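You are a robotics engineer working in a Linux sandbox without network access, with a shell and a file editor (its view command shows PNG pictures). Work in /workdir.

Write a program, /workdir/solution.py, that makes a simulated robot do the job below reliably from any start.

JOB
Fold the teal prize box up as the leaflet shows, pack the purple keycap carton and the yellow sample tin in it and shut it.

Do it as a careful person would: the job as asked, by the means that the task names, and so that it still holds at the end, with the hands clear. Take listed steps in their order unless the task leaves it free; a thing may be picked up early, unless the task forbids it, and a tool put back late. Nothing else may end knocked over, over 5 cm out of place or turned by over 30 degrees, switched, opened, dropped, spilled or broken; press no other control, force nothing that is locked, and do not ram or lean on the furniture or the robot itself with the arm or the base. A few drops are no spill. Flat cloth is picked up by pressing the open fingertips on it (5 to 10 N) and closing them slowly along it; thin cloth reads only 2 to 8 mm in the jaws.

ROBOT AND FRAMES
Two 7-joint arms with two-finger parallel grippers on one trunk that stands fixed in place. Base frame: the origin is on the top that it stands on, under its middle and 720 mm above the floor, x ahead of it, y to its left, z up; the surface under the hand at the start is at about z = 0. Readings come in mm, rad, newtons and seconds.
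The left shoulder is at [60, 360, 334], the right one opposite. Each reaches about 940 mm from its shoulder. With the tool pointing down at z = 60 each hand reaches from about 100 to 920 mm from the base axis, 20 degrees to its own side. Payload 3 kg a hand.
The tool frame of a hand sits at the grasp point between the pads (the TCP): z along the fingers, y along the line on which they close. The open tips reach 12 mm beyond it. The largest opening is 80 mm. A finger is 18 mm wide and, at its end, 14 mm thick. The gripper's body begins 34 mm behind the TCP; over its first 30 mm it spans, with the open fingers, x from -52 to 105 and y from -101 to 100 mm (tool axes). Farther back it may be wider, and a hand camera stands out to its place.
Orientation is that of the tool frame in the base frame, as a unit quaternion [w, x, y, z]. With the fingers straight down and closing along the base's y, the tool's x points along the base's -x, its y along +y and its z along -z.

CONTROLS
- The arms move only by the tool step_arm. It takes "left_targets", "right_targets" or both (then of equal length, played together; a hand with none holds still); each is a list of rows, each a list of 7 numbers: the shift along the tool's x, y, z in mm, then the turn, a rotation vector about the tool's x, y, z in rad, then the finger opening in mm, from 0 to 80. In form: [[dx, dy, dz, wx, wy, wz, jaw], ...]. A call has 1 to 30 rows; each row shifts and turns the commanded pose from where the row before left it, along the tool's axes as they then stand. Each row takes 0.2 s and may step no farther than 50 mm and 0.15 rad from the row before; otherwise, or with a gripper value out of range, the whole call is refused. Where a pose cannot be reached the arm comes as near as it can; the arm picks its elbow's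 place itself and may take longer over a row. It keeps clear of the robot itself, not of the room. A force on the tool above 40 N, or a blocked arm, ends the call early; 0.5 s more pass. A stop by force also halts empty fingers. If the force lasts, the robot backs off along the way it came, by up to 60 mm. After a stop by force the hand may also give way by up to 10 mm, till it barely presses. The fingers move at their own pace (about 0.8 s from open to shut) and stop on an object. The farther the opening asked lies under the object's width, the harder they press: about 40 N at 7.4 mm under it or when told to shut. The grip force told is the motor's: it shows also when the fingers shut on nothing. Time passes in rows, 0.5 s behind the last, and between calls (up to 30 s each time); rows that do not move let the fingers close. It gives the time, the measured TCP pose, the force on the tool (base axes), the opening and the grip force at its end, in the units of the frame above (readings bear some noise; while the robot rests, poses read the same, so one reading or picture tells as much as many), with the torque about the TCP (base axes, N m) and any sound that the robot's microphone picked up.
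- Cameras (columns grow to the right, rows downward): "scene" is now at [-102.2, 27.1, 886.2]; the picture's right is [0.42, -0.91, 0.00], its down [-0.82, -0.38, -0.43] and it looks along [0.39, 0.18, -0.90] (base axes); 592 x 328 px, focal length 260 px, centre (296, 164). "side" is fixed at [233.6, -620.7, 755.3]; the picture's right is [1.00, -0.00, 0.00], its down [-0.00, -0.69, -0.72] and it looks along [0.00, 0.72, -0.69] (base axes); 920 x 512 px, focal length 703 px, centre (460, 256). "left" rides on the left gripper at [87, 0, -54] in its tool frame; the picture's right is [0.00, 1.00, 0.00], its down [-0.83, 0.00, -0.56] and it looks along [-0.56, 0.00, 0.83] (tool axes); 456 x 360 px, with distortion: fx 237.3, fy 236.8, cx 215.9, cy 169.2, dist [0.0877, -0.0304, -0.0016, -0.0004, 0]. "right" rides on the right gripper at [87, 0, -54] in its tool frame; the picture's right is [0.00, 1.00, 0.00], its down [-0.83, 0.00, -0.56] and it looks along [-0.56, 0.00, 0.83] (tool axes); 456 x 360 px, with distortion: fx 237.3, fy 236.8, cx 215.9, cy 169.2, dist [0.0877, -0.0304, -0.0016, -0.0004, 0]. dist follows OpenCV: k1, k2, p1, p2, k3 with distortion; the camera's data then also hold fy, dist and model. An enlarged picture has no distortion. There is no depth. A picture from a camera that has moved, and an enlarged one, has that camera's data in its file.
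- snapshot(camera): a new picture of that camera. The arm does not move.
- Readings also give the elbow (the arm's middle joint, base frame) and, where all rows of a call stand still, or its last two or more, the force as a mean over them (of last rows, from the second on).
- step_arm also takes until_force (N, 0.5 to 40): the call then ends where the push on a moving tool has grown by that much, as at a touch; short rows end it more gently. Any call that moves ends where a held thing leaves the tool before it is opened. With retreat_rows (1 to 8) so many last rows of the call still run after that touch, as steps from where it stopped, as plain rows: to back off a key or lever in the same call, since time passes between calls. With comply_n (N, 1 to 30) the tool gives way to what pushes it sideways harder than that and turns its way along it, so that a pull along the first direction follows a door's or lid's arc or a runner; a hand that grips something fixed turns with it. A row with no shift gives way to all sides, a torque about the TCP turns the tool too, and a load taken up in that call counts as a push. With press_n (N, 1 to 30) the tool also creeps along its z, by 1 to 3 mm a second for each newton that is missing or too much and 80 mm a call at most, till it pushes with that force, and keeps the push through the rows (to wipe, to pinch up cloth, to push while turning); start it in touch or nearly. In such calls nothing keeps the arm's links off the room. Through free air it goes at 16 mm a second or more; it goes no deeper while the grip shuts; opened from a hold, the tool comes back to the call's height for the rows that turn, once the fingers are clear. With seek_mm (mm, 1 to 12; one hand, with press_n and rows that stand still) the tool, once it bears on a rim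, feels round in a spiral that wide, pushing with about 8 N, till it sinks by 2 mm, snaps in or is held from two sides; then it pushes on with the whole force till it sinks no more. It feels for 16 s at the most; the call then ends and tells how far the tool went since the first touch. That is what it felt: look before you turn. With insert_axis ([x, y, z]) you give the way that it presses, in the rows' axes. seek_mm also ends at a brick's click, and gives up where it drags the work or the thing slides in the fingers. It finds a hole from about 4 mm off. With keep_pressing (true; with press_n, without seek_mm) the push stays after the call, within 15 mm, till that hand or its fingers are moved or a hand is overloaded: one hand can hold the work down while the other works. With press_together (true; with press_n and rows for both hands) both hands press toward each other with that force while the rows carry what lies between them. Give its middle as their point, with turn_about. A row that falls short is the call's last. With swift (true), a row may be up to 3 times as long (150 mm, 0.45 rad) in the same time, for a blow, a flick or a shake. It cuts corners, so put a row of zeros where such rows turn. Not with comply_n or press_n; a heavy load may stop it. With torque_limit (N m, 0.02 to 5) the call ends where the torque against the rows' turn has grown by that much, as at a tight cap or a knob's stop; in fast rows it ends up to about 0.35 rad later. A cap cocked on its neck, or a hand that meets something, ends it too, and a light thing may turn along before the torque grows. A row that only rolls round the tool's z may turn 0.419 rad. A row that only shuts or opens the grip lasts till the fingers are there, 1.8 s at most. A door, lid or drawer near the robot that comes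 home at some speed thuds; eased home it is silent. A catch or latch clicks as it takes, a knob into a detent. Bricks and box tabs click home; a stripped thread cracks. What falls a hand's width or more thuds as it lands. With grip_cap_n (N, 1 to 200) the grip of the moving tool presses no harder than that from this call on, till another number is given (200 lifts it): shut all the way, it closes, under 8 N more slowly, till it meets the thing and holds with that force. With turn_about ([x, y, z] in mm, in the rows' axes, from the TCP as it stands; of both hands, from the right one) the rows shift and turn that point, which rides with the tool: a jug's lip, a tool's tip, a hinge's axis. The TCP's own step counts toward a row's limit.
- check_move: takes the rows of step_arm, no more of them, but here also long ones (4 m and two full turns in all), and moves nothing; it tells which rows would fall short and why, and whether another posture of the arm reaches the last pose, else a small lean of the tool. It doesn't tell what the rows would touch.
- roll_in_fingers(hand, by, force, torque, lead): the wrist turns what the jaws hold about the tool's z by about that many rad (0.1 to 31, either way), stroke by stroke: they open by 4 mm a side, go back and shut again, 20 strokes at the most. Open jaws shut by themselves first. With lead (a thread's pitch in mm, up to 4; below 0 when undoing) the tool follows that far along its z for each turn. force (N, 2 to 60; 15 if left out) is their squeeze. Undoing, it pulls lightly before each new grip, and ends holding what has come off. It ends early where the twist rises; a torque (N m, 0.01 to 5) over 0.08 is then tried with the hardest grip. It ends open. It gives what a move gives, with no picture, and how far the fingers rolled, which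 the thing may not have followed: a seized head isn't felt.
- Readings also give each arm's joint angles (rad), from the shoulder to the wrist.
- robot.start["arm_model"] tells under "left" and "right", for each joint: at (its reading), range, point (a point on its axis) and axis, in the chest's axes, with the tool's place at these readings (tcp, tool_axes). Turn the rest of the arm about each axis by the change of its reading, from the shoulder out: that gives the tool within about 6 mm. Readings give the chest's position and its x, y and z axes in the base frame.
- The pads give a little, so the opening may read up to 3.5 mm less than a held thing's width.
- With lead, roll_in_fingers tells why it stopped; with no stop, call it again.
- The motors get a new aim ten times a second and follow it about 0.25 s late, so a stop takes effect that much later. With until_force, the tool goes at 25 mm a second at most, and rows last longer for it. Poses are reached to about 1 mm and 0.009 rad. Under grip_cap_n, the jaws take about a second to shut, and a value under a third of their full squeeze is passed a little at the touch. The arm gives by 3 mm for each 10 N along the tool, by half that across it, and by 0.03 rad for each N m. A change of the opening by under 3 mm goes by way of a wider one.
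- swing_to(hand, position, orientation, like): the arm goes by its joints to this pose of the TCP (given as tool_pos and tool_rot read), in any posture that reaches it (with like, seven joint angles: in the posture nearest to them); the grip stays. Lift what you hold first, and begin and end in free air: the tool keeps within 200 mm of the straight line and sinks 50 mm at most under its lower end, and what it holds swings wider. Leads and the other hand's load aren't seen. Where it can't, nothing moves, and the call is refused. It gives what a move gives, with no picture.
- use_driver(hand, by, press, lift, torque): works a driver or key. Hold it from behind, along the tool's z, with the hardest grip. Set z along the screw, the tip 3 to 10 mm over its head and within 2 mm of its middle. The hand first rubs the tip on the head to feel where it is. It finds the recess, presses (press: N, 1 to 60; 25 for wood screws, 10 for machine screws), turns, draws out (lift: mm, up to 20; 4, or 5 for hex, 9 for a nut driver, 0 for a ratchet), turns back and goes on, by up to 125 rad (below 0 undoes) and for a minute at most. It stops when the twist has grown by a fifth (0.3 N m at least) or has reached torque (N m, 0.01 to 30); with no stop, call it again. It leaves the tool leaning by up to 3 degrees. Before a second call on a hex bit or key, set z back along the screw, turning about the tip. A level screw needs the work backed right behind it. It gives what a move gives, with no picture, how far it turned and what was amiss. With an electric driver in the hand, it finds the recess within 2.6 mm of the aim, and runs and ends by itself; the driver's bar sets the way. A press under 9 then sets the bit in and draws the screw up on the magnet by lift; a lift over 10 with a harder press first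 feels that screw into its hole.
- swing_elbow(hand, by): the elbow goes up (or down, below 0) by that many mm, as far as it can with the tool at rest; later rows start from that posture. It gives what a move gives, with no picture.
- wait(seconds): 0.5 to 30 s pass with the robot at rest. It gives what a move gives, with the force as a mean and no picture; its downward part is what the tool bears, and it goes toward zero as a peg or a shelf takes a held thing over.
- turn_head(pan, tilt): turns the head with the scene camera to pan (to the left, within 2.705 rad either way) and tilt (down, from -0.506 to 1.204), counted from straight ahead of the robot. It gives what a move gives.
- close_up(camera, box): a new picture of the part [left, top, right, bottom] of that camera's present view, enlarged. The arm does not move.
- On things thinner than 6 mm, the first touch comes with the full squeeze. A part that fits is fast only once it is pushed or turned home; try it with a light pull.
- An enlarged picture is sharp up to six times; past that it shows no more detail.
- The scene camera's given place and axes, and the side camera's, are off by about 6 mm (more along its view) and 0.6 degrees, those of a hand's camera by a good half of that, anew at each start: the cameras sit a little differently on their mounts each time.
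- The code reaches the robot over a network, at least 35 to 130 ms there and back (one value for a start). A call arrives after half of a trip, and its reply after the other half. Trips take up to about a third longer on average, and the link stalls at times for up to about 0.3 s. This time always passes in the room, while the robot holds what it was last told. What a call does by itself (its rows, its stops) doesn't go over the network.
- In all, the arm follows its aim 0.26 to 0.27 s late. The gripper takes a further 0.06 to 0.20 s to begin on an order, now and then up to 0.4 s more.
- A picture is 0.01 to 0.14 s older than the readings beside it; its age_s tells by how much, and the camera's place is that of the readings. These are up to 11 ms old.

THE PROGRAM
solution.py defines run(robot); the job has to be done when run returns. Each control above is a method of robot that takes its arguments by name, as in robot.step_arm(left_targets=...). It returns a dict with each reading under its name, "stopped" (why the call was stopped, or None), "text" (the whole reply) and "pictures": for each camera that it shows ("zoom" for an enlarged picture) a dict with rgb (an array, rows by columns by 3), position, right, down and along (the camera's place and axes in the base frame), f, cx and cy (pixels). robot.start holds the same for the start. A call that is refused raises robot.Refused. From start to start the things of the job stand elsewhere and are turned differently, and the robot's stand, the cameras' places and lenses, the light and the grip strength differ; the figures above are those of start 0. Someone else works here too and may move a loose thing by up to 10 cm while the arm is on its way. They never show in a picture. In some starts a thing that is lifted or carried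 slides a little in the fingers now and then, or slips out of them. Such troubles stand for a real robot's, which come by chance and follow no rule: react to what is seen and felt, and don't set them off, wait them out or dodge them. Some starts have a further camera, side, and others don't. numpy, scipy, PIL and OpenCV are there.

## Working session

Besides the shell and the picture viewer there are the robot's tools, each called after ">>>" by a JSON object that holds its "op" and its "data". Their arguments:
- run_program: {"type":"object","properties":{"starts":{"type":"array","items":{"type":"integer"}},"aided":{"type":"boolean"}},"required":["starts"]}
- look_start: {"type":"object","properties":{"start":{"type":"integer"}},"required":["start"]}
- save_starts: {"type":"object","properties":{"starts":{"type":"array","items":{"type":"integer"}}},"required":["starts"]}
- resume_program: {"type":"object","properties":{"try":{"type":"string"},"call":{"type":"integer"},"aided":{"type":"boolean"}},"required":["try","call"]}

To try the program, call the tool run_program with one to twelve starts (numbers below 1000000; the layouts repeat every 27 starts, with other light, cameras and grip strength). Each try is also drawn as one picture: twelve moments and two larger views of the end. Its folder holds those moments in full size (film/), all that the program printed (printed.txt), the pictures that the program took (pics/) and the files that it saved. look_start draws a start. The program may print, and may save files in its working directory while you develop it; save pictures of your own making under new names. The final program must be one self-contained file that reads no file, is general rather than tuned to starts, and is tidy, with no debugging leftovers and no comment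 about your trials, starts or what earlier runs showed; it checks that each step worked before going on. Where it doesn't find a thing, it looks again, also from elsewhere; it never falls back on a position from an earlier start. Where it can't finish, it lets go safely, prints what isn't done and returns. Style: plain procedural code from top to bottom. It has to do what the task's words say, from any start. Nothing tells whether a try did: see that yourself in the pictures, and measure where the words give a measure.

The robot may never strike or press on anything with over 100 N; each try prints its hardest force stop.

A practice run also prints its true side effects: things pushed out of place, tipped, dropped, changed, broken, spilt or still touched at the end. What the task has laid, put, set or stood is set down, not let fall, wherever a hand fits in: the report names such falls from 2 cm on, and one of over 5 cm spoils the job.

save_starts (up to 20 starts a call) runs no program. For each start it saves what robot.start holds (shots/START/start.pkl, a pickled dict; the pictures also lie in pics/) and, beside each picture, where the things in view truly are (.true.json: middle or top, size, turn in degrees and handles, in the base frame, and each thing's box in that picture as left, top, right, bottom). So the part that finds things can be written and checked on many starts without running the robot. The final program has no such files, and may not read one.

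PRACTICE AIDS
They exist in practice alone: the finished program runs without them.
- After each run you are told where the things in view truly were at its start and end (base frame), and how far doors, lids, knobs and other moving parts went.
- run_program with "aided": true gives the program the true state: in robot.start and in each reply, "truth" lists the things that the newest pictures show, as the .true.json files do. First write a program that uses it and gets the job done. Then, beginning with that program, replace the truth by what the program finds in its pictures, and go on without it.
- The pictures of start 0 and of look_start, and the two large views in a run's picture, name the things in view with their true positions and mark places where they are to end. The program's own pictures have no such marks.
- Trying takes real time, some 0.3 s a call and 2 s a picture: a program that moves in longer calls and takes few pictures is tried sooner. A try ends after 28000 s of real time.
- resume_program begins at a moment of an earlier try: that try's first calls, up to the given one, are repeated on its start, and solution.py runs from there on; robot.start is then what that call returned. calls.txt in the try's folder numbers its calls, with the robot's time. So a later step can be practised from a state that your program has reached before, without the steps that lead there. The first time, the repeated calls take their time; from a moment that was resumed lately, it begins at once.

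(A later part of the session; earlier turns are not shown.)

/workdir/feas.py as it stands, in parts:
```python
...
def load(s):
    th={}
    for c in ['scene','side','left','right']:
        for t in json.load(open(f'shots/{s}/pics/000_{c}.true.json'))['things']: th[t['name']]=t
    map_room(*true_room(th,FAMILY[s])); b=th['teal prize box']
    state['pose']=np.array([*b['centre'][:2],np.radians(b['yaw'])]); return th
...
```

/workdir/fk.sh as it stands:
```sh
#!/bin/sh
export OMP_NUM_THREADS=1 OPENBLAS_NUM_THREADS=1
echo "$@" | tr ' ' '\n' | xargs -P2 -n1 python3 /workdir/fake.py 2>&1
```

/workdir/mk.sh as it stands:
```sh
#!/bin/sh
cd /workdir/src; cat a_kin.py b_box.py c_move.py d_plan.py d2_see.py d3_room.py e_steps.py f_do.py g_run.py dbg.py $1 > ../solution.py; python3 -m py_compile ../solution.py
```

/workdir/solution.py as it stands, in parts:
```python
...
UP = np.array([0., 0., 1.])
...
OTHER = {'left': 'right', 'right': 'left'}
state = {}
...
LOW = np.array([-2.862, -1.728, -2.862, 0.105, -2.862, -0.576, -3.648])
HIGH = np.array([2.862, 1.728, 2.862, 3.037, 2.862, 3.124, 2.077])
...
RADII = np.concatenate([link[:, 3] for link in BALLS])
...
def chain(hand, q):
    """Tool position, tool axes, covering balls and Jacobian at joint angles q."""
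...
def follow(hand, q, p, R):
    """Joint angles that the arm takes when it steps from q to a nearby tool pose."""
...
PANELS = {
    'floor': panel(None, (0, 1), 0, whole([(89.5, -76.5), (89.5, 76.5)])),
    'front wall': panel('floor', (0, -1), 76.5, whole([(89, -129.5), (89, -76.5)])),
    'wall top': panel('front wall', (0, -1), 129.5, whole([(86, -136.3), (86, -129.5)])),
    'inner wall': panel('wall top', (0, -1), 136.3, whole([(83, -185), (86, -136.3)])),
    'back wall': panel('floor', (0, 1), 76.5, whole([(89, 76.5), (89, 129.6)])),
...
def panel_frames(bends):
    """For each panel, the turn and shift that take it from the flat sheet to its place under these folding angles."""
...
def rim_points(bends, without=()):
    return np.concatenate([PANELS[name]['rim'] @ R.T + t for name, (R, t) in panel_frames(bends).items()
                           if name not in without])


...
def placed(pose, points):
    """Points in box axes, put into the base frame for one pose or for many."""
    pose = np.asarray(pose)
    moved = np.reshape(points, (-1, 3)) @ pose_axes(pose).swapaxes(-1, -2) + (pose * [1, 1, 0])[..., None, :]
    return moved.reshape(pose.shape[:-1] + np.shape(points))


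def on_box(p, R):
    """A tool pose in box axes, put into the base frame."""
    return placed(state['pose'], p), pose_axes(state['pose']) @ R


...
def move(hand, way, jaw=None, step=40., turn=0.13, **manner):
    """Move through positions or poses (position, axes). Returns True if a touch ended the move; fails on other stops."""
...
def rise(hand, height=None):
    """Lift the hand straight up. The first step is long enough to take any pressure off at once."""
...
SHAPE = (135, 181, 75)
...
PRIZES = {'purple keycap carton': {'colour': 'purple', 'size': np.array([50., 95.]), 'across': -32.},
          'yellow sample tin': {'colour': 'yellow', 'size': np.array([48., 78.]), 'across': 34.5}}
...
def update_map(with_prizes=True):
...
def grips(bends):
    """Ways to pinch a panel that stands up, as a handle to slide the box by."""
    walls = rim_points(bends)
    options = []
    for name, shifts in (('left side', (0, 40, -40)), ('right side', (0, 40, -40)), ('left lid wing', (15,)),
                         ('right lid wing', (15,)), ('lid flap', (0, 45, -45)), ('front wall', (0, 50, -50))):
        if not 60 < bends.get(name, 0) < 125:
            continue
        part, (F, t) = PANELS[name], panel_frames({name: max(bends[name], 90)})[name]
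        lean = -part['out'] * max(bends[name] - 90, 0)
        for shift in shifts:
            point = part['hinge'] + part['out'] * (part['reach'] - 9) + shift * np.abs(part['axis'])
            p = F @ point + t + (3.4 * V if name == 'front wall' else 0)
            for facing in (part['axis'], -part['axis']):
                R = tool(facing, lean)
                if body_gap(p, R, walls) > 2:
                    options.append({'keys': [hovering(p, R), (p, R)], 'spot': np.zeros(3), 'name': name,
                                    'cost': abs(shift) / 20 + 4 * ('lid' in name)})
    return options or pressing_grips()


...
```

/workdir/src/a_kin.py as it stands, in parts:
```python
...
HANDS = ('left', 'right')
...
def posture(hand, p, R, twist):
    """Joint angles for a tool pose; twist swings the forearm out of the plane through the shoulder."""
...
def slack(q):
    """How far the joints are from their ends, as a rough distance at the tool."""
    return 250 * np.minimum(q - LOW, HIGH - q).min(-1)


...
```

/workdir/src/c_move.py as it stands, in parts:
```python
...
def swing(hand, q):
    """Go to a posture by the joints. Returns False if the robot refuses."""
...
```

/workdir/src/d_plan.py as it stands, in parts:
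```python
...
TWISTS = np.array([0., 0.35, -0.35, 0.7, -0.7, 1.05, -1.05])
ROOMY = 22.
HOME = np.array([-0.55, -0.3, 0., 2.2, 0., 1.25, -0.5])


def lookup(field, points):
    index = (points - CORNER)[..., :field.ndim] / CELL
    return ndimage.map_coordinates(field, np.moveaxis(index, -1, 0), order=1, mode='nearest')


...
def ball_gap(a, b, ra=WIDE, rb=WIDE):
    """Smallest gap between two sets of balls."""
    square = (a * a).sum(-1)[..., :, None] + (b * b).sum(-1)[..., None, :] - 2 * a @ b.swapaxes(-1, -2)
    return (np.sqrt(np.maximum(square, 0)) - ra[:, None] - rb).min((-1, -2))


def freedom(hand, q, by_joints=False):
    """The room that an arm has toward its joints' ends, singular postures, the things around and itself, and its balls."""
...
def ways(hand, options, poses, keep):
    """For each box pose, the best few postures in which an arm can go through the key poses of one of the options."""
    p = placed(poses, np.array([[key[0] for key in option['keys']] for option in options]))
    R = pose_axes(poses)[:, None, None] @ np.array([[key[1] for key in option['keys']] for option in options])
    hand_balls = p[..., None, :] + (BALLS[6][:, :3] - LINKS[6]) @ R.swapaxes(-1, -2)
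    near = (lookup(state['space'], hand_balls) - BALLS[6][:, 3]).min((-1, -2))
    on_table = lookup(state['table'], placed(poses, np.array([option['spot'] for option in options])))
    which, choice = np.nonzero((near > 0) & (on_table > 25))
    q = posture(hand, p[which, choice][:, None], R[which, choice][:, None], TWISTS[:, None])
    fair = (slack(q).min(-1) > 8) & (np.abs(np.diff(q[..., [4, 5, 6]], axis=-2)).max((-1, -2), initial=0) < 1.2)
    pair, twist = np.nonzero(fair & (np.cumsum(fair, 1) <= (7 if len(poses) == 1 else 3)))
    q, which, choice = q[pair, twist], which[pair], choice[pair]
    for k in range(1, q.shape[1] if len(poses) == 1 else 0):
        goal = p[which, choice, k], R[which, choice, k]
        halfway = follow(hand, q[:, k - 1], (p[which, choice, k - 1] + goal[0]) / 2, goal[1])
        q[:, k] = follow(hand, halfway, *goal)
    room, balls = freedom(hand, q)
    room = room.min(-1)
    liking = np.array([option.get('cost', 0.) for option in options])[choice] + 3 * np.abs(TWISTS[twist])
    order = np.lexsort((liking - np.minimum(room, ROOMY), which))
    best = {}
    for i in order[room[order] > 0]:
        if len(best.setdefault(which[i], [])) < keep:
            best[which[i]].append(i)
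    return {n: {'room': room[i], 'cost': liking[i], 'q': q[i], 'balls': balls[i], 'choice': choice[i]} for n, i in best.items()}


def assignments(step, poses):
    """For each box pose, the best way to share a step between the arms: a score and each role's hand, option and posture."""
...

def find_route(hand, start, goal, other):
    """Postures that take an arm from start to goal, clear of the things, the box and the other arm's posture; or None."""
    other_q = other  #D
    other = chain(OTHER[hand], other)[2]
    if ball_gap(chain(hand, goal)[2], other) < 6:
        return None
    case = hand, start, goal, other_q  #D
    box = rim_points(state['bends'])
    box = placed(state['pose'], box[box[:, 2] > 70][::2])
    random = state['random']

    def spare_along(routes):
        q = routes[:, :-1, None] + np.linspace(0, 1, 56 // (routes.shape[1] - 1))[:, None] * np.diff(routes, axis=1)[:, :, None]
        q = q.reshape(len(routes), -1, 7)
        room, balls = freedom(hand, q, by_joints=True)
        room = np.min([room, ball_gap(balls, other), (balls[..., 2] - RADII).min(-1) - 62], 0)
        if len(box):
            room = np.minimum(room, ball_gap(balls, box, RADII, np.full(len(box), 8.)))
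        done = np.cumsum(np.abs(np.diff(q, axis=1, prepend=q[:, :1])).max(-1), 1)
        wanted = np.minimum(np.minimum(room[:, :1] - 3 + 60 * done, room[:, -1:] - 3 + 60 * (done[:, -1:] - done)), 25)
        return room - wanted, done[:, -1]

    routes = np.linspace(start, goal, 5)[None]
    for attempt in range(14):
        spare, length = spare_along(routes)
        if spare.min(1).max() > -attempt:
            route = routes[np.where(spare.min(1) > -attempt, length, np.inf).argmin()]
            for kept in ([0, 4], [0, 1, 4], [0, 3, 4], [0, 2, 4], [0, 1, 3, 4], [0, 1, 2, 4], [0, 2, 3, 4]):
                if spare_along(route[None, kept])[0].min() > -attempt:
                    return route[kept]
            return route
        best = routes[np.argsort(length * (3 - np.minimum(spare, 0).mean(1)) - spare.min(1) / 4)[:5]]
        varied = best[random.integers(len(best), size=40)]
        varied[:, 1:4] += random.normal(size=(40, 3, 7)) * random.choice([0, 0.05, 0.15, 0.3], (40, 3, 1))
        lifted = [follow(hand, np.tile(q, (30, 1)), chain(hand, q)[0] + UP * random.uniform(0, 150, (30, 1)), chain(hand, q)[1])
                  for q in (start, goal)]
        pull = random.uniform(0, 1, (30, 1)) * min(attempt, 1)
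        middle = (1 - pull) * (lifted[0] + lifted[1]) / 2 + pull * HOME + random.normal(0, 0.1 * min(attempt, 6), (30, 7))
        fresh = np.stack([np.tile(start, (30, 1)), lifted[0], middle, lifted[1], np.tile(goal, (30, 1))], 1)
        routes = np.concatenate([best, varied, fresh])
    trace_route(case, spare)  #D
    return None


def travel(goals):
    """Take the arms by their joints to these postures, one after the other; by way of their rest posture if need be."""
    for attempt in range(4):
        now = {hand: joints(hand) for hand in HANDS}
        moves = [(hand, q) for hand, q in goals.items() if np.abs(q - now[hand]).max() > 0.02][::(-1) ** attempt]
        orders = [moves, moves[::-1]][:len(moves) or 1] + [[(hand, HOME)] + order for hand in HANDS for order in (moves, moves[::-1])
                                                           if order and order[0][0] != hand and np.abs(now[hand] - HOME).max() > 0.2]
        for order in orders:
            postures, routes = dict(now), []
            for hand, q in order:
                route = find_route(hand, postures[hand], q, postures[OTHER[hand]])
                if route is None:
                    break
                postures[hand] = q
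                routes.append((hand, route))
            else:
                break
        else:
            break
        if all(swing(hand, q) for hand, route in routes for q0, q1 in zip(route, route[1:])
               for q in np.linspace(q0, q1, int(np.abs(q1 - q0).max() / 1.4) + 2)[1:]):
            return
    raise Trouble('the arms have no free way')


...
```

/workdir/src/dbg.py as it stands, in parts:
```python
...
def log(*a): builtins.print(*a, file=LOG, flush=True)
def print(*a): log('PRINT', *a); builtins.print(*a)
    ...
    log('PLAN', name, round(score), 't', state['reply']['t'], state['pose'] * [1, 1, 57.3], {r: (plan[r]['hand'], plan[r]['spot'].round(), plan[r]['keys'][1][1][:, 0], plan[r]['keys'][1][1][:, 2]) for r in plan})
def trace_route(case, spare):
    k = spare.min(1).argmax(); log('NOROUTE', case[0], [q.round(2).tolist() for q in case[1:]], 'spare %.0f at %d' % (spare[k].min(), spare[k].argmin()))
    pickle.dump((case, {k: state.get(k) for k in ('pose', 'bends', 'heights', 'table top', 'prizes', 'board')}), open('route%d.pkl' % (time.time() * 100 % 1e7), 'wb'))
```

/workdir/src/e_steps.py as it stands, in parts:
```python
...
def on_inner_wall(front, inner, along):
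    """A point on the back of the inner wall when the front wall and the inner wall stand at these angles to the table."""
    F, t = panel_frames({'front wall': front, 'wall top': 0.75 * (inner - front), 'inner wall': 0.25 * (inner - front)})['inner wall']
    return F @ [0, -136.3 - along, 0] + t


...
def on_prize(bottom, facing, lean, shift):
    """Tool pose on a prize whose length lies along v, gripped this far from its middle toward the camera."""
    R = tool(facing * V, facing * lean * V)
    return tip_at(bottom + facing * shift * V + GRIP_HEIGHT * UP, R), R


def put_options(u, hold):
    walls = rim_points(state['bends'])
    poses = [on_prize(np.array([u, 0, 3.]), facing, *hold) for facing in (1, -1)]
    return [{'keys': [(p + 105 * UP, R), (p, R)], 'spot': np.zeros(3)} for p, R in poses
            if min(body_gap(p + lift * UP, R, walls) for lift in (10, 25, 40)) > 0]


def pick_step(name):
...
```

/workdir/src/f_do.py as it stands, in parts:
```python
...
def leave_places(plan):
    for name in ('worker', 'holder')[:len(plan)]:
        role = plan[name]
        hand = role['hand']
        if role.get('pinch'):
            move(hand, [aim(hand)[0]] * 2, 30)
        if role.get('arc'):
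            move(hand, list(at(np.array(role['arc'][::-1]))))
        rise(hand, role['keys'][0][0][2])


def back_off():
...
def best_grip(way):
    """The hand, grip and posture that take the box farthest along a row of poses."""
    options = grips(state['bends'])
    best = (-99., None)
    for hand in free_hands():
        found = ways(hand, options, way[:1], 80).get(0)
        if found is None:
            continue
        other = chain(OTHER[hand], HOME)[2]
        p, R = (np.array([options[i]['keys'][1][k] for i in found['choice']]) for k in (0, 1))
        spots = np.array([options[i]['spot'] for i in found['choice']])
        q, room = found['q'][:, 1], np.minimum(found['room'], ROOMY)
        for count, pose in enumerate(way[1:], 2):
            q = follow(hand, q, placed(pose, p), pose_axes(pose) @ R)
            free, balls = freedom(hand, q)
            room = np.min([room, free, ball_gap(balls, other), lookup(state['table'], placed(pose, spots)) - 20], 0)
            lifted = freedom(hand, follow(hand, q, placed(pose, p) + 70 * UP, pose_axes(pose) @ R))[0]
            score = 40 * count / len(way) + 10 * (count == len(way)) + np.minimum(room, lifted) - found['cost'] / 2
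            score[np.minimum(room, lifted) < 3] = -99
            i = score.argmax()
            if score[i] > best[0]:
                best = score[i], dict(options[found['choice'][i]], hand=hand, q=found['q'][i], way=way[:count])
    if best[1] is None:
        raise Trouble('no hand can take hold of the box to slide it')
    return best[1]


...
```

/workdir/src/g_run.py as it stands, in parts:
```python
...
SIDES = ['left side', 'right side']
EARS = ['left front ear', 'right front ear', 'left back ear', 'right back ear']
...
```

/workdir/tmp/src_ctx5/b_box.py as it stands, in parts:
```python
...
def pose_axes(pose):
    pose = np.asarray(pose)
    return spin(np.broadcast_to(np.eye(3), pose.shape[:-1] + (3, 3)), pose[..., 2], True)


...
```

```bash
cd /workdir && cp -r src tmp/src_ctx7a && python3 - <<'E'
import re
p='src/d_plan.py'; s=open(p).read()
a=s.index('def find_route'); b=s.index('def travel')
new='''def find_route(hand, start, goal, other):
    """Postures that take an arm from start to goal, clear of the things, the box and the other arm's posture; or None.

    Routes grow from both ends toward random postures until two of them meet.
    """
    case = hand, start, goal, other  #D
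    other = chain(OTHER[hand], other)[2]
    if ball_gap(chain(hand, goal)[2], other) < 2:
        return None
    box = rim_points(state['bends'])
    box = np.vstack([placed(state['pose'], box[box[:, 2] > 70][::2]), -999 * UP])
    random, ends = state['random'], np.array([start, goal])

    def room_of(q):
        room, balls = freedom(hand, q, by_joints=True)
        return np.min([room, ball_gap(balls, other), (balls[..., 2] - RADII).min(-1) - 62,
                       ball_gap(balls, box, RADII, np.full(len(box), 8.))], 0)

    def advance(a, b):
        q = np.linspace(a, b, int(np.abs(b - a).max() / 0.09) + 6, axis=1)
        wanted = np.minimum((room_of(ends) - 3 + 60 * np.abs(q[..., None, :] - ends).max(-1)).min(-1), 25) - attempt / 3
        count = np.cumprod(room_of(q) > wanted, 1).sum(1)
        return q[np.arange(len(q)), np.maximum(count - 2, 0) + (count == q.shape[1])], count == q.shape[1]

    def apart(a, b):
        return np.linalg.norm((a - b) * [1.5, 1.5, 1, 1, 0.5, 0.5, 0.3], axis=-1)

    trees, targets = ([[start]], [[goal]]), ends.mean(0)[None]
    for attempt in range(36):
        met = np.ones(len(targets), bool)
        for tree in trees:
            tips = np.array([route[-1] for route in tree])
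            nearest = apart(targets[:, None], tips).argmin(1)
            reached, arrived = advance(tips[nearest], targets)
            tree += [tree[i] + [q] for i, q in zip(nearest, reached)]
            met &= arrived
        routes = [np.array(trees[0][i] + trees[1][i][-2::-1]) for i in np.nonzero(met)[0] - len(targets)]
        if routes:
            route = min(routes, key=lambda route: apart(route[1:], route[:-1]).sum())
            kept = [0]
            while kept[-1] < len(route) - 1:
                ahead = route[kept[-1] + 1:]
                kept.append(kept[-1] + 1 + np.nonzero(advance(np.tile(route[kept[-1]], (len(ahead), 1)), ahead)[1])[0].max(initial=0))
            return route[kept]
        p, R = chain(hand, ends)[:2]
        lifted = follow(hand, np.tile(ends, (6, 1, 1)), p + random.uniform([-30, -30, 0], [30, 30, 150], (6, 2, 3)), R)
        mixed = random.dirichlet([1, 1, 0.2 + attempt / 10], 24) @ np.vstack([lifted[0], HOME])
        grown = np.array([tree[i][-1] for tree in trees for i in random.integers(len(tree), size=8)])
        targets = np.vstack([*lifted, mixed + random.normal(0, 0.1 * min(attempt, 6), (24, 7)), grown + random.normal(0, 0.15, (16, 7))])
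        targets = np.clip(targets, LOW + 0.1, HIGH - 0.1)
    trace_route(case)  #D
    return None


'''
s=s[:a]+new+s[b:]
open(p,'w').write(s)
p='src/dbg.py'; s=open(p).read()
s=s.replace("def trace_route(case, spare):\n    k = spare.min(1).argmax(); log('NOROUTE', case[0], [q.round(2).tolist() for q in case[1:]], 'spare %.0f at %d' % (spare[k].min(), spare[k].argmin()))","def trace_route(case):\n    log('NOROUTE', case[0], [q.round(2).tolist() for q in case[1:]])")
open(p,'w').write(s)
p='src/f_do.py'; s=open(p).read()
s=s.replace("room = np.min([room, free, ball_gap(balls, other), lookup","room = np.min([room, free, ball_gap(balls, other) - 4, lookup")
s=s.replace("q, room = found['q'][:, 1], np.minimum(found['room'], ROOMY)","q, room = found['q'][:, 1], np.minimum(found['room'], ball_gap(found['balls'], other).min(-1) - 4).clip(None, ROOMY)")
s=s.replace("""        rise(hand, role['keys'][0][0][2])
""","""        rise(hand, role['keys'][0][0][2])
        move(hand, [on_box(*role['keys'][0])])
""")
open(p,'w').write(s)
E
./mk.sh; mkdir -p tmp/routes; mv tmp/fake/route*.pkl tmp/routes/
cat > tmp/t20.py <<'E'
import glob,pickle,time,os,sys
os.chdir('/workdir/tmp'); G={}; exec(open('/workdir/solution.py').read(),G); globals().update({k:v for k,v in G.items() if k!='print' and not k.startswith('__')})
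G['trace_route']=lambda c:None
for f in sorted(glob.glob('/workdir/tmp/routes/*.pkl')):
    case,st=pickle.load(open(f,'rb')); state.update(st); state['random']=np.random.default_rng(0); update_map()
    t=time.time(); r=find_route(*case); print(f[-10:], case[0], case[1].round(1), case[2].round(1), case[3].round(1), None if r is None else (len(r), np.abs(np.diff(r,axis=0)).max(1).sum().round(1)), '%.1f'%(time.time()-t), flush=True)
E
OMP_NUM_THREADS=1 python3 tmp/t20.py
```

```text
492563.pkl left [-0.6 -0.3  0.   2.2  0.   1.2 -0.5] [ 2.   0.5 -0.6  2.2 -0.   0.6  1.6] [0.5 0.  0.  2.7 0.  0.3 0.4] (5, np.float64(3.3)) 4.7
493364.pkl left [ 2.   0.5 -0.6  2.2  0.   0.6  1.6] [-0.6 -0.3  0.   2.2  0.   1.2 -0.5] [ 0.4 -0.   0.1  2.8  0.   0.3  0.4] None 5.4
493787.pkl left [ 2.   0.5 -0.6  2.2  0.   0.6  1.6] [-0.6 -0.3  0.   2.2  0.   1.2 -0.5] [ 0.4 -0.   0.1  2.8  0.   0.3  0.4] None 5.1
494173.pkl left [ 2.   0.5 -0.6  2.2  0.   0.6  1.6] [-0.6 -0.3  0.   2.2  0.   1.2 -0.5] [ 0.4 -0.   0.1  2.8  0.   0.3  0.4] None 5.2
494681.pkl left [ 2.   0.5 -0.6  2.2  0.   0.6  1.6] [-0.6 -0.3  0.   2.2  0.   1.2 -0.5] [ 0.4 -0.   0.1  2.8  0.   0.3  0.4] None 5.5
502381.pkl left [-0.6 -0.3  0.   2.2  0.   1.2 -0.5] [ 0.5  0.3  0.   2.4 -0.   0.5 -1.5] [ 1.9  0.4 -0.5  2.2 -0.5  0.7 -1. ] None 3.6
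503068.pkl left [ 0.4 -0.  -0.   2.8 -0.   0.3 -1.6] [-0.6 -0.3  0.   2.2  0.   1.2 -0.5] [ 1.9  0.4 -0.5  2.2 -0.5  0.7 -1. ] None 3.4
503468.pkl right [-0.6 -0.3  0.   2.2  0.   1.2 -0.5] [-0.2 -1.1  1.9  2.2  1.1  1.1 -1.2] [-0.6 -0.3  0.   2.2  0.   1.2 -0.5] (5, np.float64(4.2)) 1.5
504306.pkl right [-0.6 -0.3  0.   2.2  0.   1.2 -0.5] [-0.2 -1.1  1.9  2.2  1.1  1.1 -1.2] [-0.6 -0.3  0.   2.2  0.   1.2 -0.5] (5, np.float64(4.2)) 1.6
505111.pkl right [-0.6 -0.3  0.   2.2  0.   1.2 -0.5] [-0.2 -1.1  1.9  2.2  1.1  1.1 -1.2] [-0.6 -0.3  0.   2.2  0.   1.2 -0.5] (5, np.float64(4.2)) 1.6
506501.pkl right [-0.6 -0.3  0.   2.2  0.   1.2 -0.5] [-0.2 -1.1  1.9  2.2  1.1  1.1 -1.2] [-0.6 -0.3  0.   2.2  0.   1.2 -0.5] (5, np.float64(4.2)) 1.7
508107.pkl right [-0.6 -0.3  0.   2.2  0.   1.2 -0.5] [-0.2 -1.1  1.9  2.2  1.1  1.1 -1.2] [-0.6 -0.3  0.   2.2  0.   1.2 -0.5] (5, np.float64(4.2)) 1.7
```

```bash
cd /workdir && python3 - <<'E'
p='src/d_plan.py'; s=open(p).read()
old=s[s.index("        orders = [moves, moves[::-1]]"):s.index("        for order in orders:")]
new='''        orders = [moves, moves[::-1]][:len(moves) or 1] + [
            [(hand, aside), (OTHER[hand], goals.get(OTHER[hand], now[OTHER[hand]])), (hand, goals.get(hand, now[hand]))]
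            for aside in (HOME, ASIDE) for hand in HANDS]
'''
s=s.replace(old,new)
s=s.replace("HOME = np.array([-0.55, -0.3, 0., 2.2, 0., 1.25, -0.5])\n","HOME = np.array([-0.55, -0.3, 0., 2.2, 0., 1.25, -0.5])\nASIDE = np.array([-1.3, -0.3, 0., 2.2, 0., 1.25, -0.5])\n")
s=s.replace("one after the other; by way of their rest posture if need be.","one after the other; if need be, one first makes way for the other.")
s=s.replace("[choice] + 3 * np.abs(TWISTS[twist])\n","[choice] + 3 * np.abs(TWISTS[twist])\n    liking += 25 * np.clip(q[:, 0, 0] - 1.55, 0, None)\n")
s=s.replace("""        if all(swing(hand, q) for hand, route in routes for q0, q1 in zip(route, route[1:])
""","""        if all(swing(hand, q) for hand, route in routes for q0, q1 in zip(route, route[1:]) if np.abs(q1 - q0).max() > 0.02
""")
open(p,'w').write(s)
E
./mk.sh; (timeout 570 ./fk.sh 0 1 4 6 7 9 3 10)
```

```text
1 sim 775 calls 417 cpu 46: ~179 RS10 ~261 LS21 RBE13 ~52 RFE20 LFE14 LBE11 ~109 FW21 ~132 BW21 ~348 RLW22 LLW19 ~347 LF22 <Not finished, since no hand can get at the purple keycap carton. Not done: purple keycap c>
0 sim 1125 calls 607 cpu 49: ~184 ~131 LS19 ~315 ~356 RS12 ~235 RFE21 RBE20 ~462 ~253 LFE21 LBE17 ~475 ~259 FW20 ~77 BW18 ~299 ~41 RLW15 LF14 ~256 ~162 LLW17 ~243 PKC22 (0, 0) ~280 YST22 (0, 0) ~269 L19 OK
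4 sim 1038 calls 554 cpu 70: ~200 ~49 LS13 ~242 RS15 RBE17 LBE15 RFE11 ~172 LFE22 FW13 BW17 ~265 LLW22 RLW16 ~178 LF21 ~77 PKC21 (10, 0) YST19 (-10, 0) ~469 ~25 L19 OK
6 sim 140 calls 81 cpu 74: ~194 ~80 LS17 ~440 ~<sliding the box: no hand can take hold of the box to slide it> ~<sliding the box: no hand can take hold of the box to slide it> ~<sliding the box: no hand can take hold of the box to slide it> ~<sliding the box: no hand can take hold of the box to slide it> ~<sliding the box: no hand can take hold of the box to slide it> ~<sliding the box: no hand can take hold of the box to slide it> ~<sliding the box: no hand can take hold of the box to slide it> ~<sliding the box: no hand can take hold of the box to slide it> ~<sliding the box: no hand can take hold of the box to slide it> ~<sliding the box: no hand can take hold of the box to slide it> ~<sliding the box: no hand can take hold of the box to slide it> ~<sliding the box: no hand can take hold of the box to slide it> ~<sliding the box: no hand can take hold of the box to slide it> ~!arms-2 30 !arms-2 ~<sliding the box: no hand can take hold of the box to slide it> ~<sliding the box: no hand can take hold of the box to slide it> ~<sliding the box: no hand can take hold of the box to slide it> ~<sliding the box: no hand can take hold of the box to slide it> ~<sliding the box: no hand can take hold of the box to slide it> ~<sliding the box: no hand can take hold of the box to slide it> <Not finished, since a step would not work. Not done: right side, left front ear, right fro>
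9 sim 1055 calls 571 cpu 67: ~141 LS11 ~158 RS20 RBE19 ~137 LFE20 LBE16 RFE18 ~57 FW17 ~129 BW21 ~310 LLW21 ~148 RLW21 LF11 ~111 PKC22 (0, 0) ~251 YST20 (0, 0) ~513 ~37 ~34 L20 OK
7 sim 932 calls 495 cpu 87: LS7 ~176 RS16 LBE11 RBE12 ~139 LFE20 RFE15 FW11 ~173 BW21 ~343 ~141 ~<sliding the box: no hand can take hold of the box to slide it> ~36 ~<sliding the box: no hand can take hold of the box to slide it> ~107 RLW20 ~165 LF21 ~42 LLW14 ~59 PKC21 (20, 0) <Not finished, since no hand can get at the yellow sample tin. Not done: yellow sample tin,>
3 sim 1052 calls 567 cpu 56: ~112 ~121 LS22 ~502 RS18 LFE18 RBE18 RFE18 ~250 LBE21 FW15 ~369 BW21 ~351 RLW20 LF18 ~209 LLW21 ~139 PKC22 (0, 0) ~112 YST22 (0, 0) ~250 ~34 ~288 L21 OK
10 sim 979 calls 527 cpu 69: ~166 ~165 LS18 ~174 RS20 RBE20 ~195 LBE20 LFE19 RFE19 FW17 BW20 ~298 LLW21 RLW19 ~!arms-11 388 !arms-11 LF22 ~74 PKC21 (20, 22) YST19 (10, 22) ~76 L21 OK
```

```bash
cd /workdir && grep -E "PLACE|SLIDE|PLAN|PRINT" tmp/fake/log6.txt | head -24 | cut -c1-200; grep -E "PLACE|SLIDE|PLAN|PRINT" tmp/fake/log7.txt | cut -c1-120 | tail -22
cat > tmp/draw.py <<'E'
import pickle,os,sys
os.chdir('/workdir/tmp'); G={}; exec(open('/workdir/solution.py').read(),G); globals().update({k:v for k,v in G.items() if k!='print' and not k.startswith('__')})
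ROOMS=pickle.load(open('/workdir/tmp/rooms.pkl','rb'))
def load(s):
    state.update(pickle.loads(pickle.dumps(ROOMS[s]))); state.update(held=None,random=np.random.default_rng(0)); update_map()
def px(p): p=np.asarray(p); return np.stack([(900-p[...,1])*.4,(950-p[...,0])*.4],-1).round().astype('i4')
def canvas():
    im=np.full(SHAPE[:2]+(3,),90,'u1'); im[state['table top']]=200; im[state['heights']>0]=(60,60,220); im[state['heights']>150]=(0,0,120); im[state['stand']<0]=(30,30,30)
    im=cv2.resize(im[::-1,::-1],None,fx=4,fy=4,interpolation=0)
    for n,p in state['prizes'].items():
        h=PRIZES[n]['size']/2; cv2.fillPoly(im,[px(placed(p,np.array([[a*h[0],b*h[1],0] for a,b in((1,1),(1,-1),(-1,-1),(-1,1))])))],(200,0,150) if 'purple' in n else (0,220,220))
    for y in(360,-360): cv2.circle(im,tuple(px([60,y]).tolist()),int(267*.4),(0,150,0),1)
    return im
def drawbox(im,pose,bends,c):
    for name,(R,t) in panel_frames(bends).items(): cv2.polylines(im,[px(placed(pose,PANELS[name]['outline']@R.T+t))],True,c,1)
E
cat > tmp/t21.py <<'E'
exec(open('/workdir/tmp/draw.py').read())
ims=[]
for s in (6,7,1,0):
    load(s); im=canvas(); drawbox(im,state['pose'],{},(150,100,0))
    if s==6:
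        import re
        for l in [l for l in open('/workdir/tmp/fake/log6.txt') if l.startswith('SLIDE')][2:3]:
            p=np.array(re.findall(r'\[([^\]]*)\]',l)[-1].split(),float)/[1,1,57.3]; drawbox(im,p,{'left side':77},(0,0,0))
    cv2.putText(im,str(s),(10,30),0,1,(255,255,255),2); ims.append(im)
cv2.imwrite('/workdir/tmp/a.png',np.vstack([np.hstack(ims[:2]),np.hstack(ims[2:])]))
E
python3 tmp/t21.py
```

```text
PLACE [300. 280.  80.] score 18 effort 289 room 20 free 4971
SLIDE left [-116. -102.    3.] 6 [280. 260. 100.]
SLIDE left [-116. -102.    3.] 4 [300. 280.  80.]
PLAN left side 17 t 37.4 [300.6 276.8  80.8] {'holder': ('left', array([76.,  0.,  0.]), array([-0.7,  0. ,  0.7]), array([-0.7,  0. , -0.7])), 'worker': ('right', array([-157.,    0.,    0.]), array(
PLACE [ 300.  300. -110.] score 14 effort 850 room 9 free 2973
SLIDE right left side 13 [205. 375. 200.]
PLACE [180. 160.  40.] score 10 effort 676 room 15 free 2973
PLACE [ 300.  300. -110.] score 14 effort 385 room 9 free 2973
PLACE [120. 100. -40.] score 10 effort 1160 room 13 free 2973
PLACE [180. 160.  40.] score 10 effort 675 room 15 free 2973
PLACE [ 300.  300. -110.] score 14 effort 386 room 9 free 2973
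PLACE [120. 100. -40.] score 10 effort 1159 room 13 free 2973
PLACE [280. 240.   0.] score 5 effort 1126 room 4 free 2973
PLACE [180. 160.  40.] score 10 effort 674 room 15 free 2973
PLACE [ 300.  300. -110.] score 14 effort 383 room 9 free 2973
PLACE [120. 100. -40.] score 10 effort 1164 room 13 free 2973
PLACE [280. 240.   0.] score 5 effort 1133 room 4 free 2973
PLACE [180. 160.  40.] score 10 effort 691 room 15 free 2973
PLACE [ 300.  300. -110.] score 14 effort 373 room 9 free 2973
SLIDE right left side 2 [201.6 379.1 210.6]
PLACE [120. 100. -40.] score 10 effort 1206 room 13 free 2973
PLACE [280. 240.   0.] score 5 effort 1172 room 4 free 2973
PLACE [ 300.  300. -110.] score 14 effort 339 room 9 free 2973
PLACE [180. 160.  40.] score 10 effort 723 room 15 free 2973
PLAN right front ear 15 t 343.7999999999966 [ 259.4 -159.   179.7] {'holder': ('right', array([-55., 185.,   0.]), array
PLAN front wall 11 t 387.59999999999593 [ 262.1 -160.3  179.9] {'holder': ('right', array([0., 0., 0.]), array([0., 1., 
PLACE [320.   0. 170.] score 21 effort 198 room 20 free 2972
SLIDE left right side 9 [320.   0. 170.]
PLAN back wall 21 t 504.59999999999417 [318.2  -0.9 170.2] {'worker': ('left', array([  0., 130.,   0.]), array([ 0. , -
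PLACE [  80. -140.  -60.] score 22 effort 648 room 15 free 1046
SLIDE right left side 10 [ 120. -140.  240.]
SLIDE left left side 6 [ 100. -155.  280.]
PLACE [ 140. -200.  -30.] score 20 effort 200 room 21 free 1046
SLIDE left left side 2 [ 115.4 -144.4  290.4]
PLACE [  80. -160.  -40.] score 22 effort 139 room 13 free 1046
SLIDE left right side 4 [  80. -160.  320.]
PLAN right lid wing 20 t 624.9000000000025 [  83.6 -157.4  320.3] {'holder': ('left', array([-72., 216.,   0.]), array([
PLACE [ 220. -240.  -30.] score 22 effort 189 room 20 free 3134
SLIDE left right side 7 [ 220. -240.  330.]
PLAN lid flap 21 t 719.5000000000105 [ 217.4 -239.2  330.3] {'holder': ('right', array([  0., 166.,   0.]), array([ 0., 
PLACE [ 220. -220.  -20.] score 18 effort 42 room 31 free 3494
SLIDE left right side 2 [ 220. -220.  340.]
PLAN left lid wing 14 t 796.1000000000178 [ 219.1 -222.3  341.2] {'holder': ('right', array([ 49., 216.,   0.]), array([
PLACE [ 260. -180.  -20.] score 22 effort 59 room 40 free 3999
SLIDE left right side 3 [ 260. -180.  340.]
PLAN purple keycap carton 21 t 884.9000000000256 [ 263.2 -177.4  340.5] {'worker': ('right', array([0., 0., 0.]), array(
```

View /workdir/tmp/a.png

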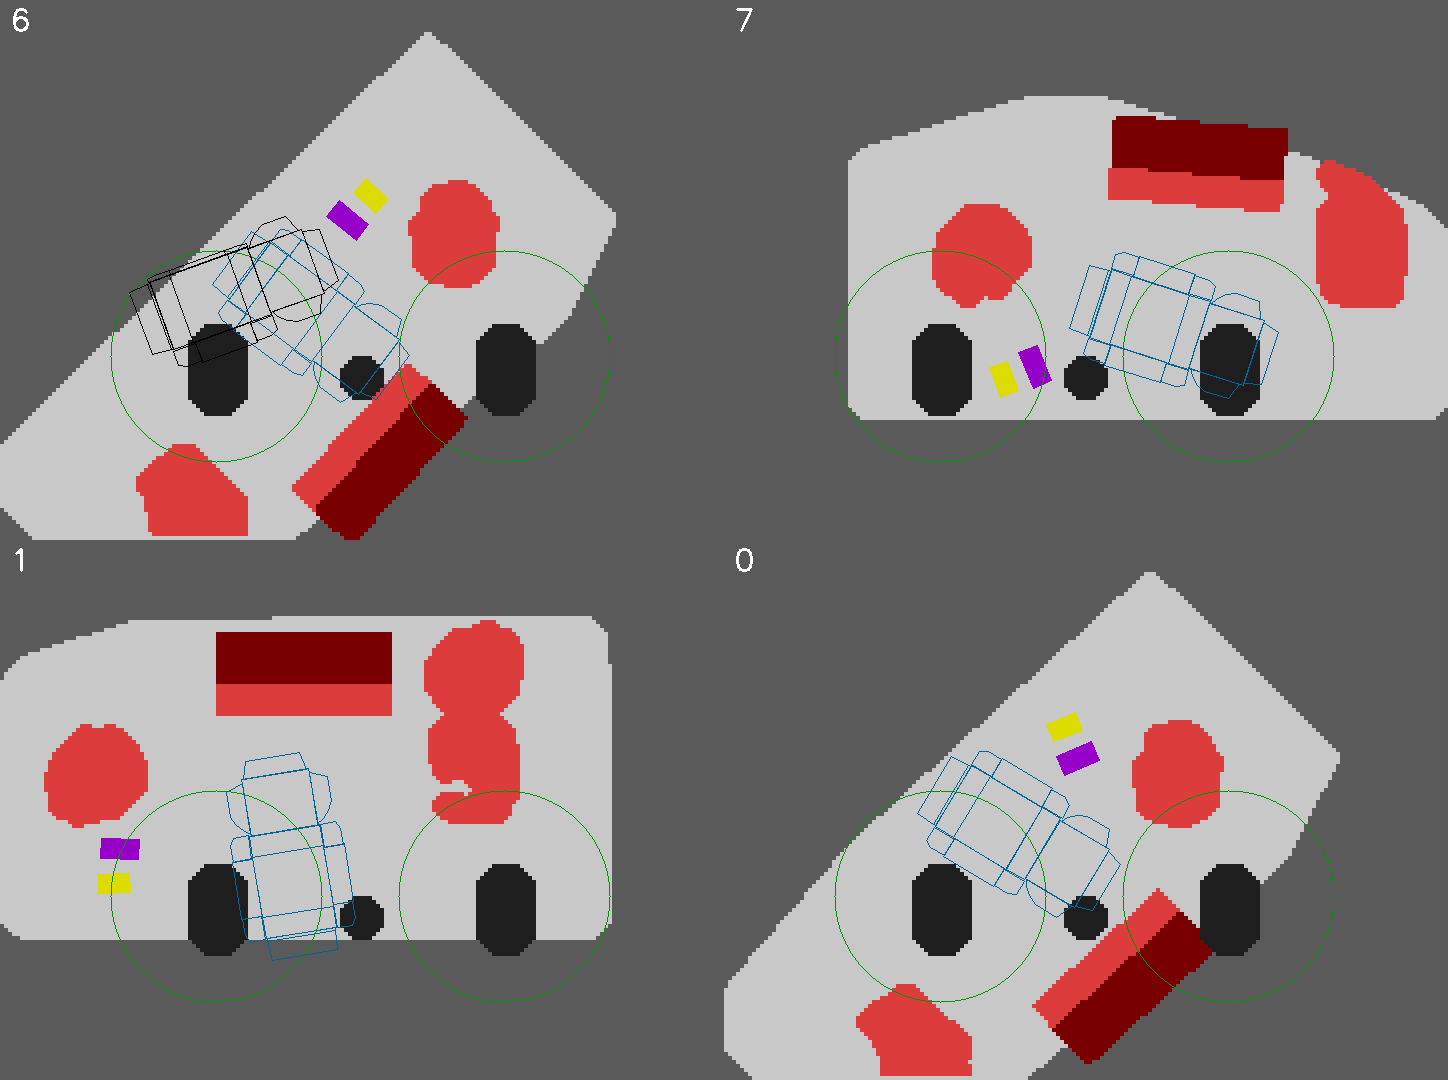

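```bash
cd /workdir && cat > tmp/t22.py <<'E'
exec(open('/workdir/tmp/draw.py').read())
B={**dict.fromkeys(['front wall','wall top','inner wall',*SIDES,*EARS],90.),'back wall':22,'left lid wing':93,'right lid wing':93,'lid flap':57}
state['bends']=B
print('put holds',{n:[(l,s,len(put_options(PRIZES[n]['across'],(l,s)))) for l in (0,10,-10,20,-20,30,-30,40,-40) for s in (0,22,-22) if put_options(PRIZES[n]['across'],(l,s))] for n in PRIZES})
for s in range(27):
    load(s); state['bends']=B; update_map(False); out=[]
    for n,pose in state['prizes'].items():
        sc,plan=assignments(pick_step(n),pose[None])[0]
        r=np.hypot(*(pose[:2]-[60,360]))
        out.append(f"{pose*[1,1,57.3]} r{r:.0f} {sc:.0f} {plan and (plan['worker']['hand'],plan['worker']['hold'])}")
    print(s,*out,flush=True)
E
OMP_NUM_THREADS=1 python3 tmp/t22.py; ls runs/060_start*/ | head -20
```

```text
put holds {'purple keycap carton': [(0, 0, 2), (0, 22, 2), (0, -22, 2), (10, 0, 2), (10, 22, 2), (10, -22, 2), (-10, 0, 2), (-10, 22, 2), (-10, -22, 2), (20, 0, 2), (20, 22, 2), (-20, 0, 2), (-20, 22, 2), (-20, -22, 2), (30, 0, 2), (30, 22, 2), (-30, -22, 2)], 'yellow sample tin': [(0, 0, 2), (0, 22, 2), (0, -22, 2), (10, 0, 2), (10, 22, 2), (10, -22, 2), (-10, 0, 2), (-10, 22, 2), (-10, -22, 2), (20, 0, 2), (20, 22, 2), (-20, 0, 2), (-20, 22, 2), (-20, -22, 2), (30, 0, 2), (30, 22, 2), (-30, -22, 2)]}
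0 [404.8  17.   23.3] r486 22 ('left', (0, 0)) [483.   50.   21.8] r524 22 ('left', (0, 0))
1 [178.5 601.8  -2.3] r269 -99 None [ 92.2 615.2   0.8] r257 15 ('left', (20, 0))
2 [ 543.8 -108.5  115.5] r673 22 ('left', (0, 0)) [511.5 -34.  114.8] r599 22 ('left', (0, 0))
3 [529.2 -48.5   8.3] r622 22 ('left', (0, 0)) [447.8 -60.    8.3] r572 22 ('left', (0, 0))
4 [ 81.8 181.5  36.8] r180 18 ('right', (10, 0)) [ 13.8 138.5  35.3] r226 14 ('right', (-10, 0))
5 [ 55.2 176.2   3.8] r184 12 ('right', (20, 0)) [133. 183.   3.] r191 20 ('right', (0, 22))
6 [400.   31.5 140.3] r473 22 ('left', (0, 0)) [460.8 -26.2 136.5] r557 22 ('left', (0, 0))
7 [ 34.5 123.  112.5] r238 13 ('right', (20, 0)) [  3.  201.5 109.5] r168 -99 None
8 [  6.2 182.5  -9. ] r185 2 ('right', (-10, 22)) [ 86.2 175.5  -4.5] r186 19 ('right', (0, 22))
9 [167.5 143.8 168. ] r241 22 ('right', (0, 0)) [ 84.5 163.  167.3] r199 15 ('right', (0, 0))
10 [ 42.2 190.8   9.8] r170 9 ('right', (20, 22)) [122.2 207.   11.3] r165 16 ('right', (10, 22))
11 [460.8 -54.8  83.3] r577 22 ('left', (0, 0)) [466.2  29.2  84.8] r524 22 ('left', (0, 0))
12 [ 33.  186.2  21.8] r176 7 ('right', (0, 0)) [104.8 212.2  16.5] r154 16 ('right', (10, 22))
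13 [122.2  98.5  74.3] r269 21 ('right', (0, 0)) [142.2 177.   78.8] r201 20 ('right', (0, 22))
14 [200.8 223.8  81.8] r196 20 ('right', (0, 22)) [192.2 143.   85.5] r254 22 ('right', (0, 0))
15 [107.5 133.8 159. ] r231 21 ('right', (0, 0)) [ 27.  163.8 156.8] r199 5 ('right', (0, -22))
16 [146.  149.2  93. ] r228 20 ('right', (0, 22)) [140.  230.   93.8] r153 -99 None
17 [534.  -12.2  74.3] r603 22 ('left', (0, 0)) [512.2 -95.2  76.5] r642 22 ('left', (0, 0))
18 [114.  612.2  11.3] r258 14 ('left', (20, 0)) [ 31.5 602.2   9.8] r244 14 ('left', (-20, 0))
19 [416.8 -23.2 129. ] r524 22 ('left', (0, 0)) [367.   43.  126.8] r441 22 ('left', (0, 0))
20 [475.2  12.2 136.5] r542 22 ('left', (0, 0)) [417.   70.8 132. ] r459 22 ('left', (0, 0))
21 [439.2 111.5 108. ] r453 22 ('left', (0, 0)) [464.   31.5 111. ] r521 22 ('left', (0, 0))
22 [149.2 612.5  15. ] r268 11 ('left', (10, 22)) [ 65.2 594.8  18. ] r235 12 ('left', (20, 22))
23 [ 93.8 626.2 146.3] r268 14 ('left', (-20, 0)) [154.8 588.5 140.3] r247 14 ('left', (-20, 0))
24 [149.2 222.2  68.3] r164 17 ('right', (10, 22)) [111.5 147.8  69.8] r218 20 ('right', (0, 0))
25 [ 34.8 217.  163.5] r145 -99 None [109.2 197.  163.5] r170 16 ('right', (10, 22))
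26 [128.5 593.   24. ] r243 12 ('left', (20, 22)) [ 46.  566.   23.3] r206 8 ('left', (-20, -22))
runs/060_start18/:
calls.txt
film
film.png
full.txt
log.txt
pics
printed.txt
solution.py
survey.pkl

runs/060_start19/:
calls.txt
film
film.png
full.txt
log.txt
pics
printed.txt
solution.py
```

```bash
cd /workdir && cat > tmp/t23.py <<'E'
exec(open('/workdir/tmp/draw.py').read())
B={**dict.fromkeys(['front wall','wall top','inner wall',*SIDES,*EARS],90.),'back wall':22,'left lid wing':93,'right lid wing':93,'lid flap':57}
C,T=PRIZES
for s,n in ((1,C),(7,T),(16,T),(25,C),(8,C),(15,T),(12,C),(26,T),(10,C)):
    load(s); state['bends']=B; update_map(False); pose=state['prizes'][n]; res=[]
    for lean in (0,10,-10,20,-20,30,-30,40,-40):
      for shift in (0,14,-14,28,-28):
        for facing in (1,-1):
          p,R=on_prize(7*UP,facing,lean,shift); p=placed(pose,np.array([p+62*UP,p])); R=pose_axes(pose)@R
          for hand in HANDS:
            q=posture(hand,p[None],np.array([R,R])[None],TWISTS[:,None])
            balls,jac=chain(hand,q)[2:]
            strain=np.trace(np.linalg.inv(jac@jac.swapaxes(-1,-2)+1e-6*np.eye(6)),axis1=-1,axis2=-2)
            ar=(lookup(state['space'],balls[...,5:,:])-RADII[5:])
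            parts=np.array([slack(q),350*(strain**-.5-.025),ar.min(-1),ball_gap(balls[...,:5,:],balls[...,15:,:],RADII[:5],RADII[15:]),ball_gap(balls,chain(OTHER[hand],HOME)[2]),ball_gap(balls,chain(OTHER[hand],ASIDE)[2])]).min(-1)
            sc=np.minimum(parts[:4].min(0),parts[4:].max(0)); k=sc.argmax()
            res.append((sc[k],hand,lean,shift,facing,TWISTS[k],parts[:,k].round().tolist(),int(ar[k].min(0).argmin()+5),len(put_options(PRIZES[n]['across'],(lean,shift)))))
    res.sort(key=lambda r:-r[0]); print(s,n)
    for r in res[:2]+[r for r in res if r[-1]][:3]: print('   %.0f'%r[0],*r[1:])
E
OMP_NUM_THREADS=1 python3 tmp/t23.py
```

```text
1 purple keycap carton
   7 left -10 28 -1 -0.7 [7.0, 7.0, 9.0, 40.0, 453.0, 432.0] 26 2
   7 left 10 -28 1 -0.7 [7.0, 7.0, 9.0, 40.0, 453.0, 432.0] 23 2
   7 left -10 28 -1 -0.7 [7.0, 7.0, 9.0, 40.0, 453.0, 432.0] 26 2
   7 left 10 -28 1 -0.7 [7.0, 7.0, 9.0, 40.0, 453.0, 432.0] 23 2
   1 left 10 -14 1 -0.7 [16.0, 8.0, 1.0, 51.0, 455.0, 440.0] 23 2
7 yellow sample tin
   -5 left 40 28 1 -0.7 [10.0, 28.0, -5.0, 78.0, 371.0, 415.0] 23 0
   -5 left -40 -28 -1 -0.7 [37.0, 28.0, -5.0, 78.0, 371.0, 415.0] 26 0
   -21 left 20 28 1 -0.7 [-15.0, 7.0, -21.0, 13.0, 367.0, 410.0] 23 2
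   -21 left -20 -28 -1 -0.7 [-15.0, 7.0, -21.0, 13.0, 367.0, 410.0] 26 2
   -21 right 20 28 1 -0.35 [123.0, 38.0, -21.0, 305.0, 113.0, 111.0] 26 2
16 yellow sample tin
   4 right -40 -14 1 0.35 [96.0, 41.0, 4.0, 372.0, 70.0, 87.0] 29 0
   4 left -40 -14 1 -0.7 [6.0, 13.0, 4.0, 40.0, 330.0, 333.0] 29 0
   -3 right -20 -28 1 -0.35 [255.0, 43.0, -3.0, 373.0, -34.0, -0.0] 26 2
   -5 right -30 -14 1 -0.35 [247.0, 43.0, -5.0, 378.0, -23.0, -1.0] 26 1
   -13 right -10 -28 1 -0.35 [257.0, 42.0, -13.0, 366.0, -30.0, 14.0] 26 2
25 purple keycap carton
   6 right 0 28 1 0.7 [205.0, 40.0, 6.0, 261.0, 8.0, 53.0] 15 2
   2 left 40 -14 1 0.7 [14.0, 19.0, 2.0, 8.0, 269.0, 316.0] 19 0
   6 right 0 28 1 0.7 [205.0, 40.0, 6.0, 261.0, 8.0, 53.0] 15 2
   -2 left 30 14 1 0.7 [6.0, 14.0, 6.0, -2.0, 274.0, 316.0] 14 2
   -5 right 0 14 1 0.35 [224.0, 39.0, -5.0, 305.0, -5.0, 40.0] 29 2
8 purple keycap carton
   9 right -10 28 -1 -0.7 [176.0, 43.0, 9.0, 317.0, 13.0, 48.0] 11 2
   8 right -10 14 -1 -0.7 [161.0, 44.0, 8.0, 331.0, 2.0, 34.0] 19 2
   9 right -10 28 -1 -0.7 [176.0, 43.0, 9.0, 317.0, 13.0, 48.0] 11 2
   8 right -10 14 -1 -0.7 [161.0, 44.0, 8.0, 331.0, 2.0, 34.0] 19 2
   6 left -20 -14 1 -0.7 [6.0, 9.0, 6.0, 38.0, 276.0, 314.0] 27 2
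15 yellow sample tin
   15 right -10 0 1 0.7 [147.0, 44.0, 15.0, 266.0, -13.0, 38.0] 19 2
   12 right -10 14 1 0.7 [159.0, 43.0, 12.0, 253.0, 1.0, 51.0] 15 2
   15 right -10 0 1 0.7 [147.0, 44.0, 15.0, 266.0, -13.0, 38.0] 19 2
   12 right -10 14 1 0.7 [159.0, 43.0, 12.0, 253.0, 1.0, 51.0] 15 2
   4 left -20 0 -1 -0.7 [4.0, 11.0, 13.0, 36.0, 277.0, 314.0] 19 2
12 purple keycap carton
   23 left 40 0 -1 0.7 [39.0, 28.0, 23.0, 34.0, 217.0, 259.0] 20 0
   23 left -40 0 1 0.7 [39.0, 28.0, 23.0, 34.0, 217.0, 259.0] 20 0
   16 right -10 28 -1 0.7 [178.0, 43.0, 16.0, 264.0, -1.0, 42.0] 15 2
   10 left 30 0 -1 -0.7 [11.0, 12.0, 10.0, 44.0, 248.0, 291.0] 15 2
   10 left -30 -14 1 0.7 [20.0, 20.0, 21.0, 10.0, 235.0, 278.0] 14 1
26 yellow sample tin
   34 left 40 28 1 0.7 [88.0, 34.0, 66.0, 97.0, 453.0, 488.0] 5 0
   34 left -40 -28 -1 0.7 [88.0, 34.0, 66.0, 97.0, 453.0, 488.0] 5 0
   25 left 30 14 1 0.7 [48.0, 25.0, 56.0, 43.0, 454.0, 468.0] 14 2
   25 left -30 -14 -1 0.7 [48.0, 25.0, 54.0, 43.0, 454.0, 468.0] 27 1
   23 left 30 0 1 0.7 [38.0, 23.0, 42.0, 31.0, 454.0, 461.0] 14 2
10 purple keycap carton
   17 left 40 -14 -1 0.7 [31.0, 25.0, 17.0, 26.0, 227.0, 271.0] 19 0
   16 left -30 -28 1 0.7 [32.0, 22.0, 16.0, 25.0, 219.0, 263.0] 21 0
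   13 left -30 -14 1 0.7 [22.0, 20.0, 15.0, 13.0, 233.0, 277.0] 27 1
   13 left 30 14 -1 0.7 [22.0, 20.0, 21.0, 13.0, 233.0, 277.0] 27 2
   13 right -10 28 -1 0.7 [165.0, 44.0, 13.0, 269.0, -13.0, 36.0] 19 2
```

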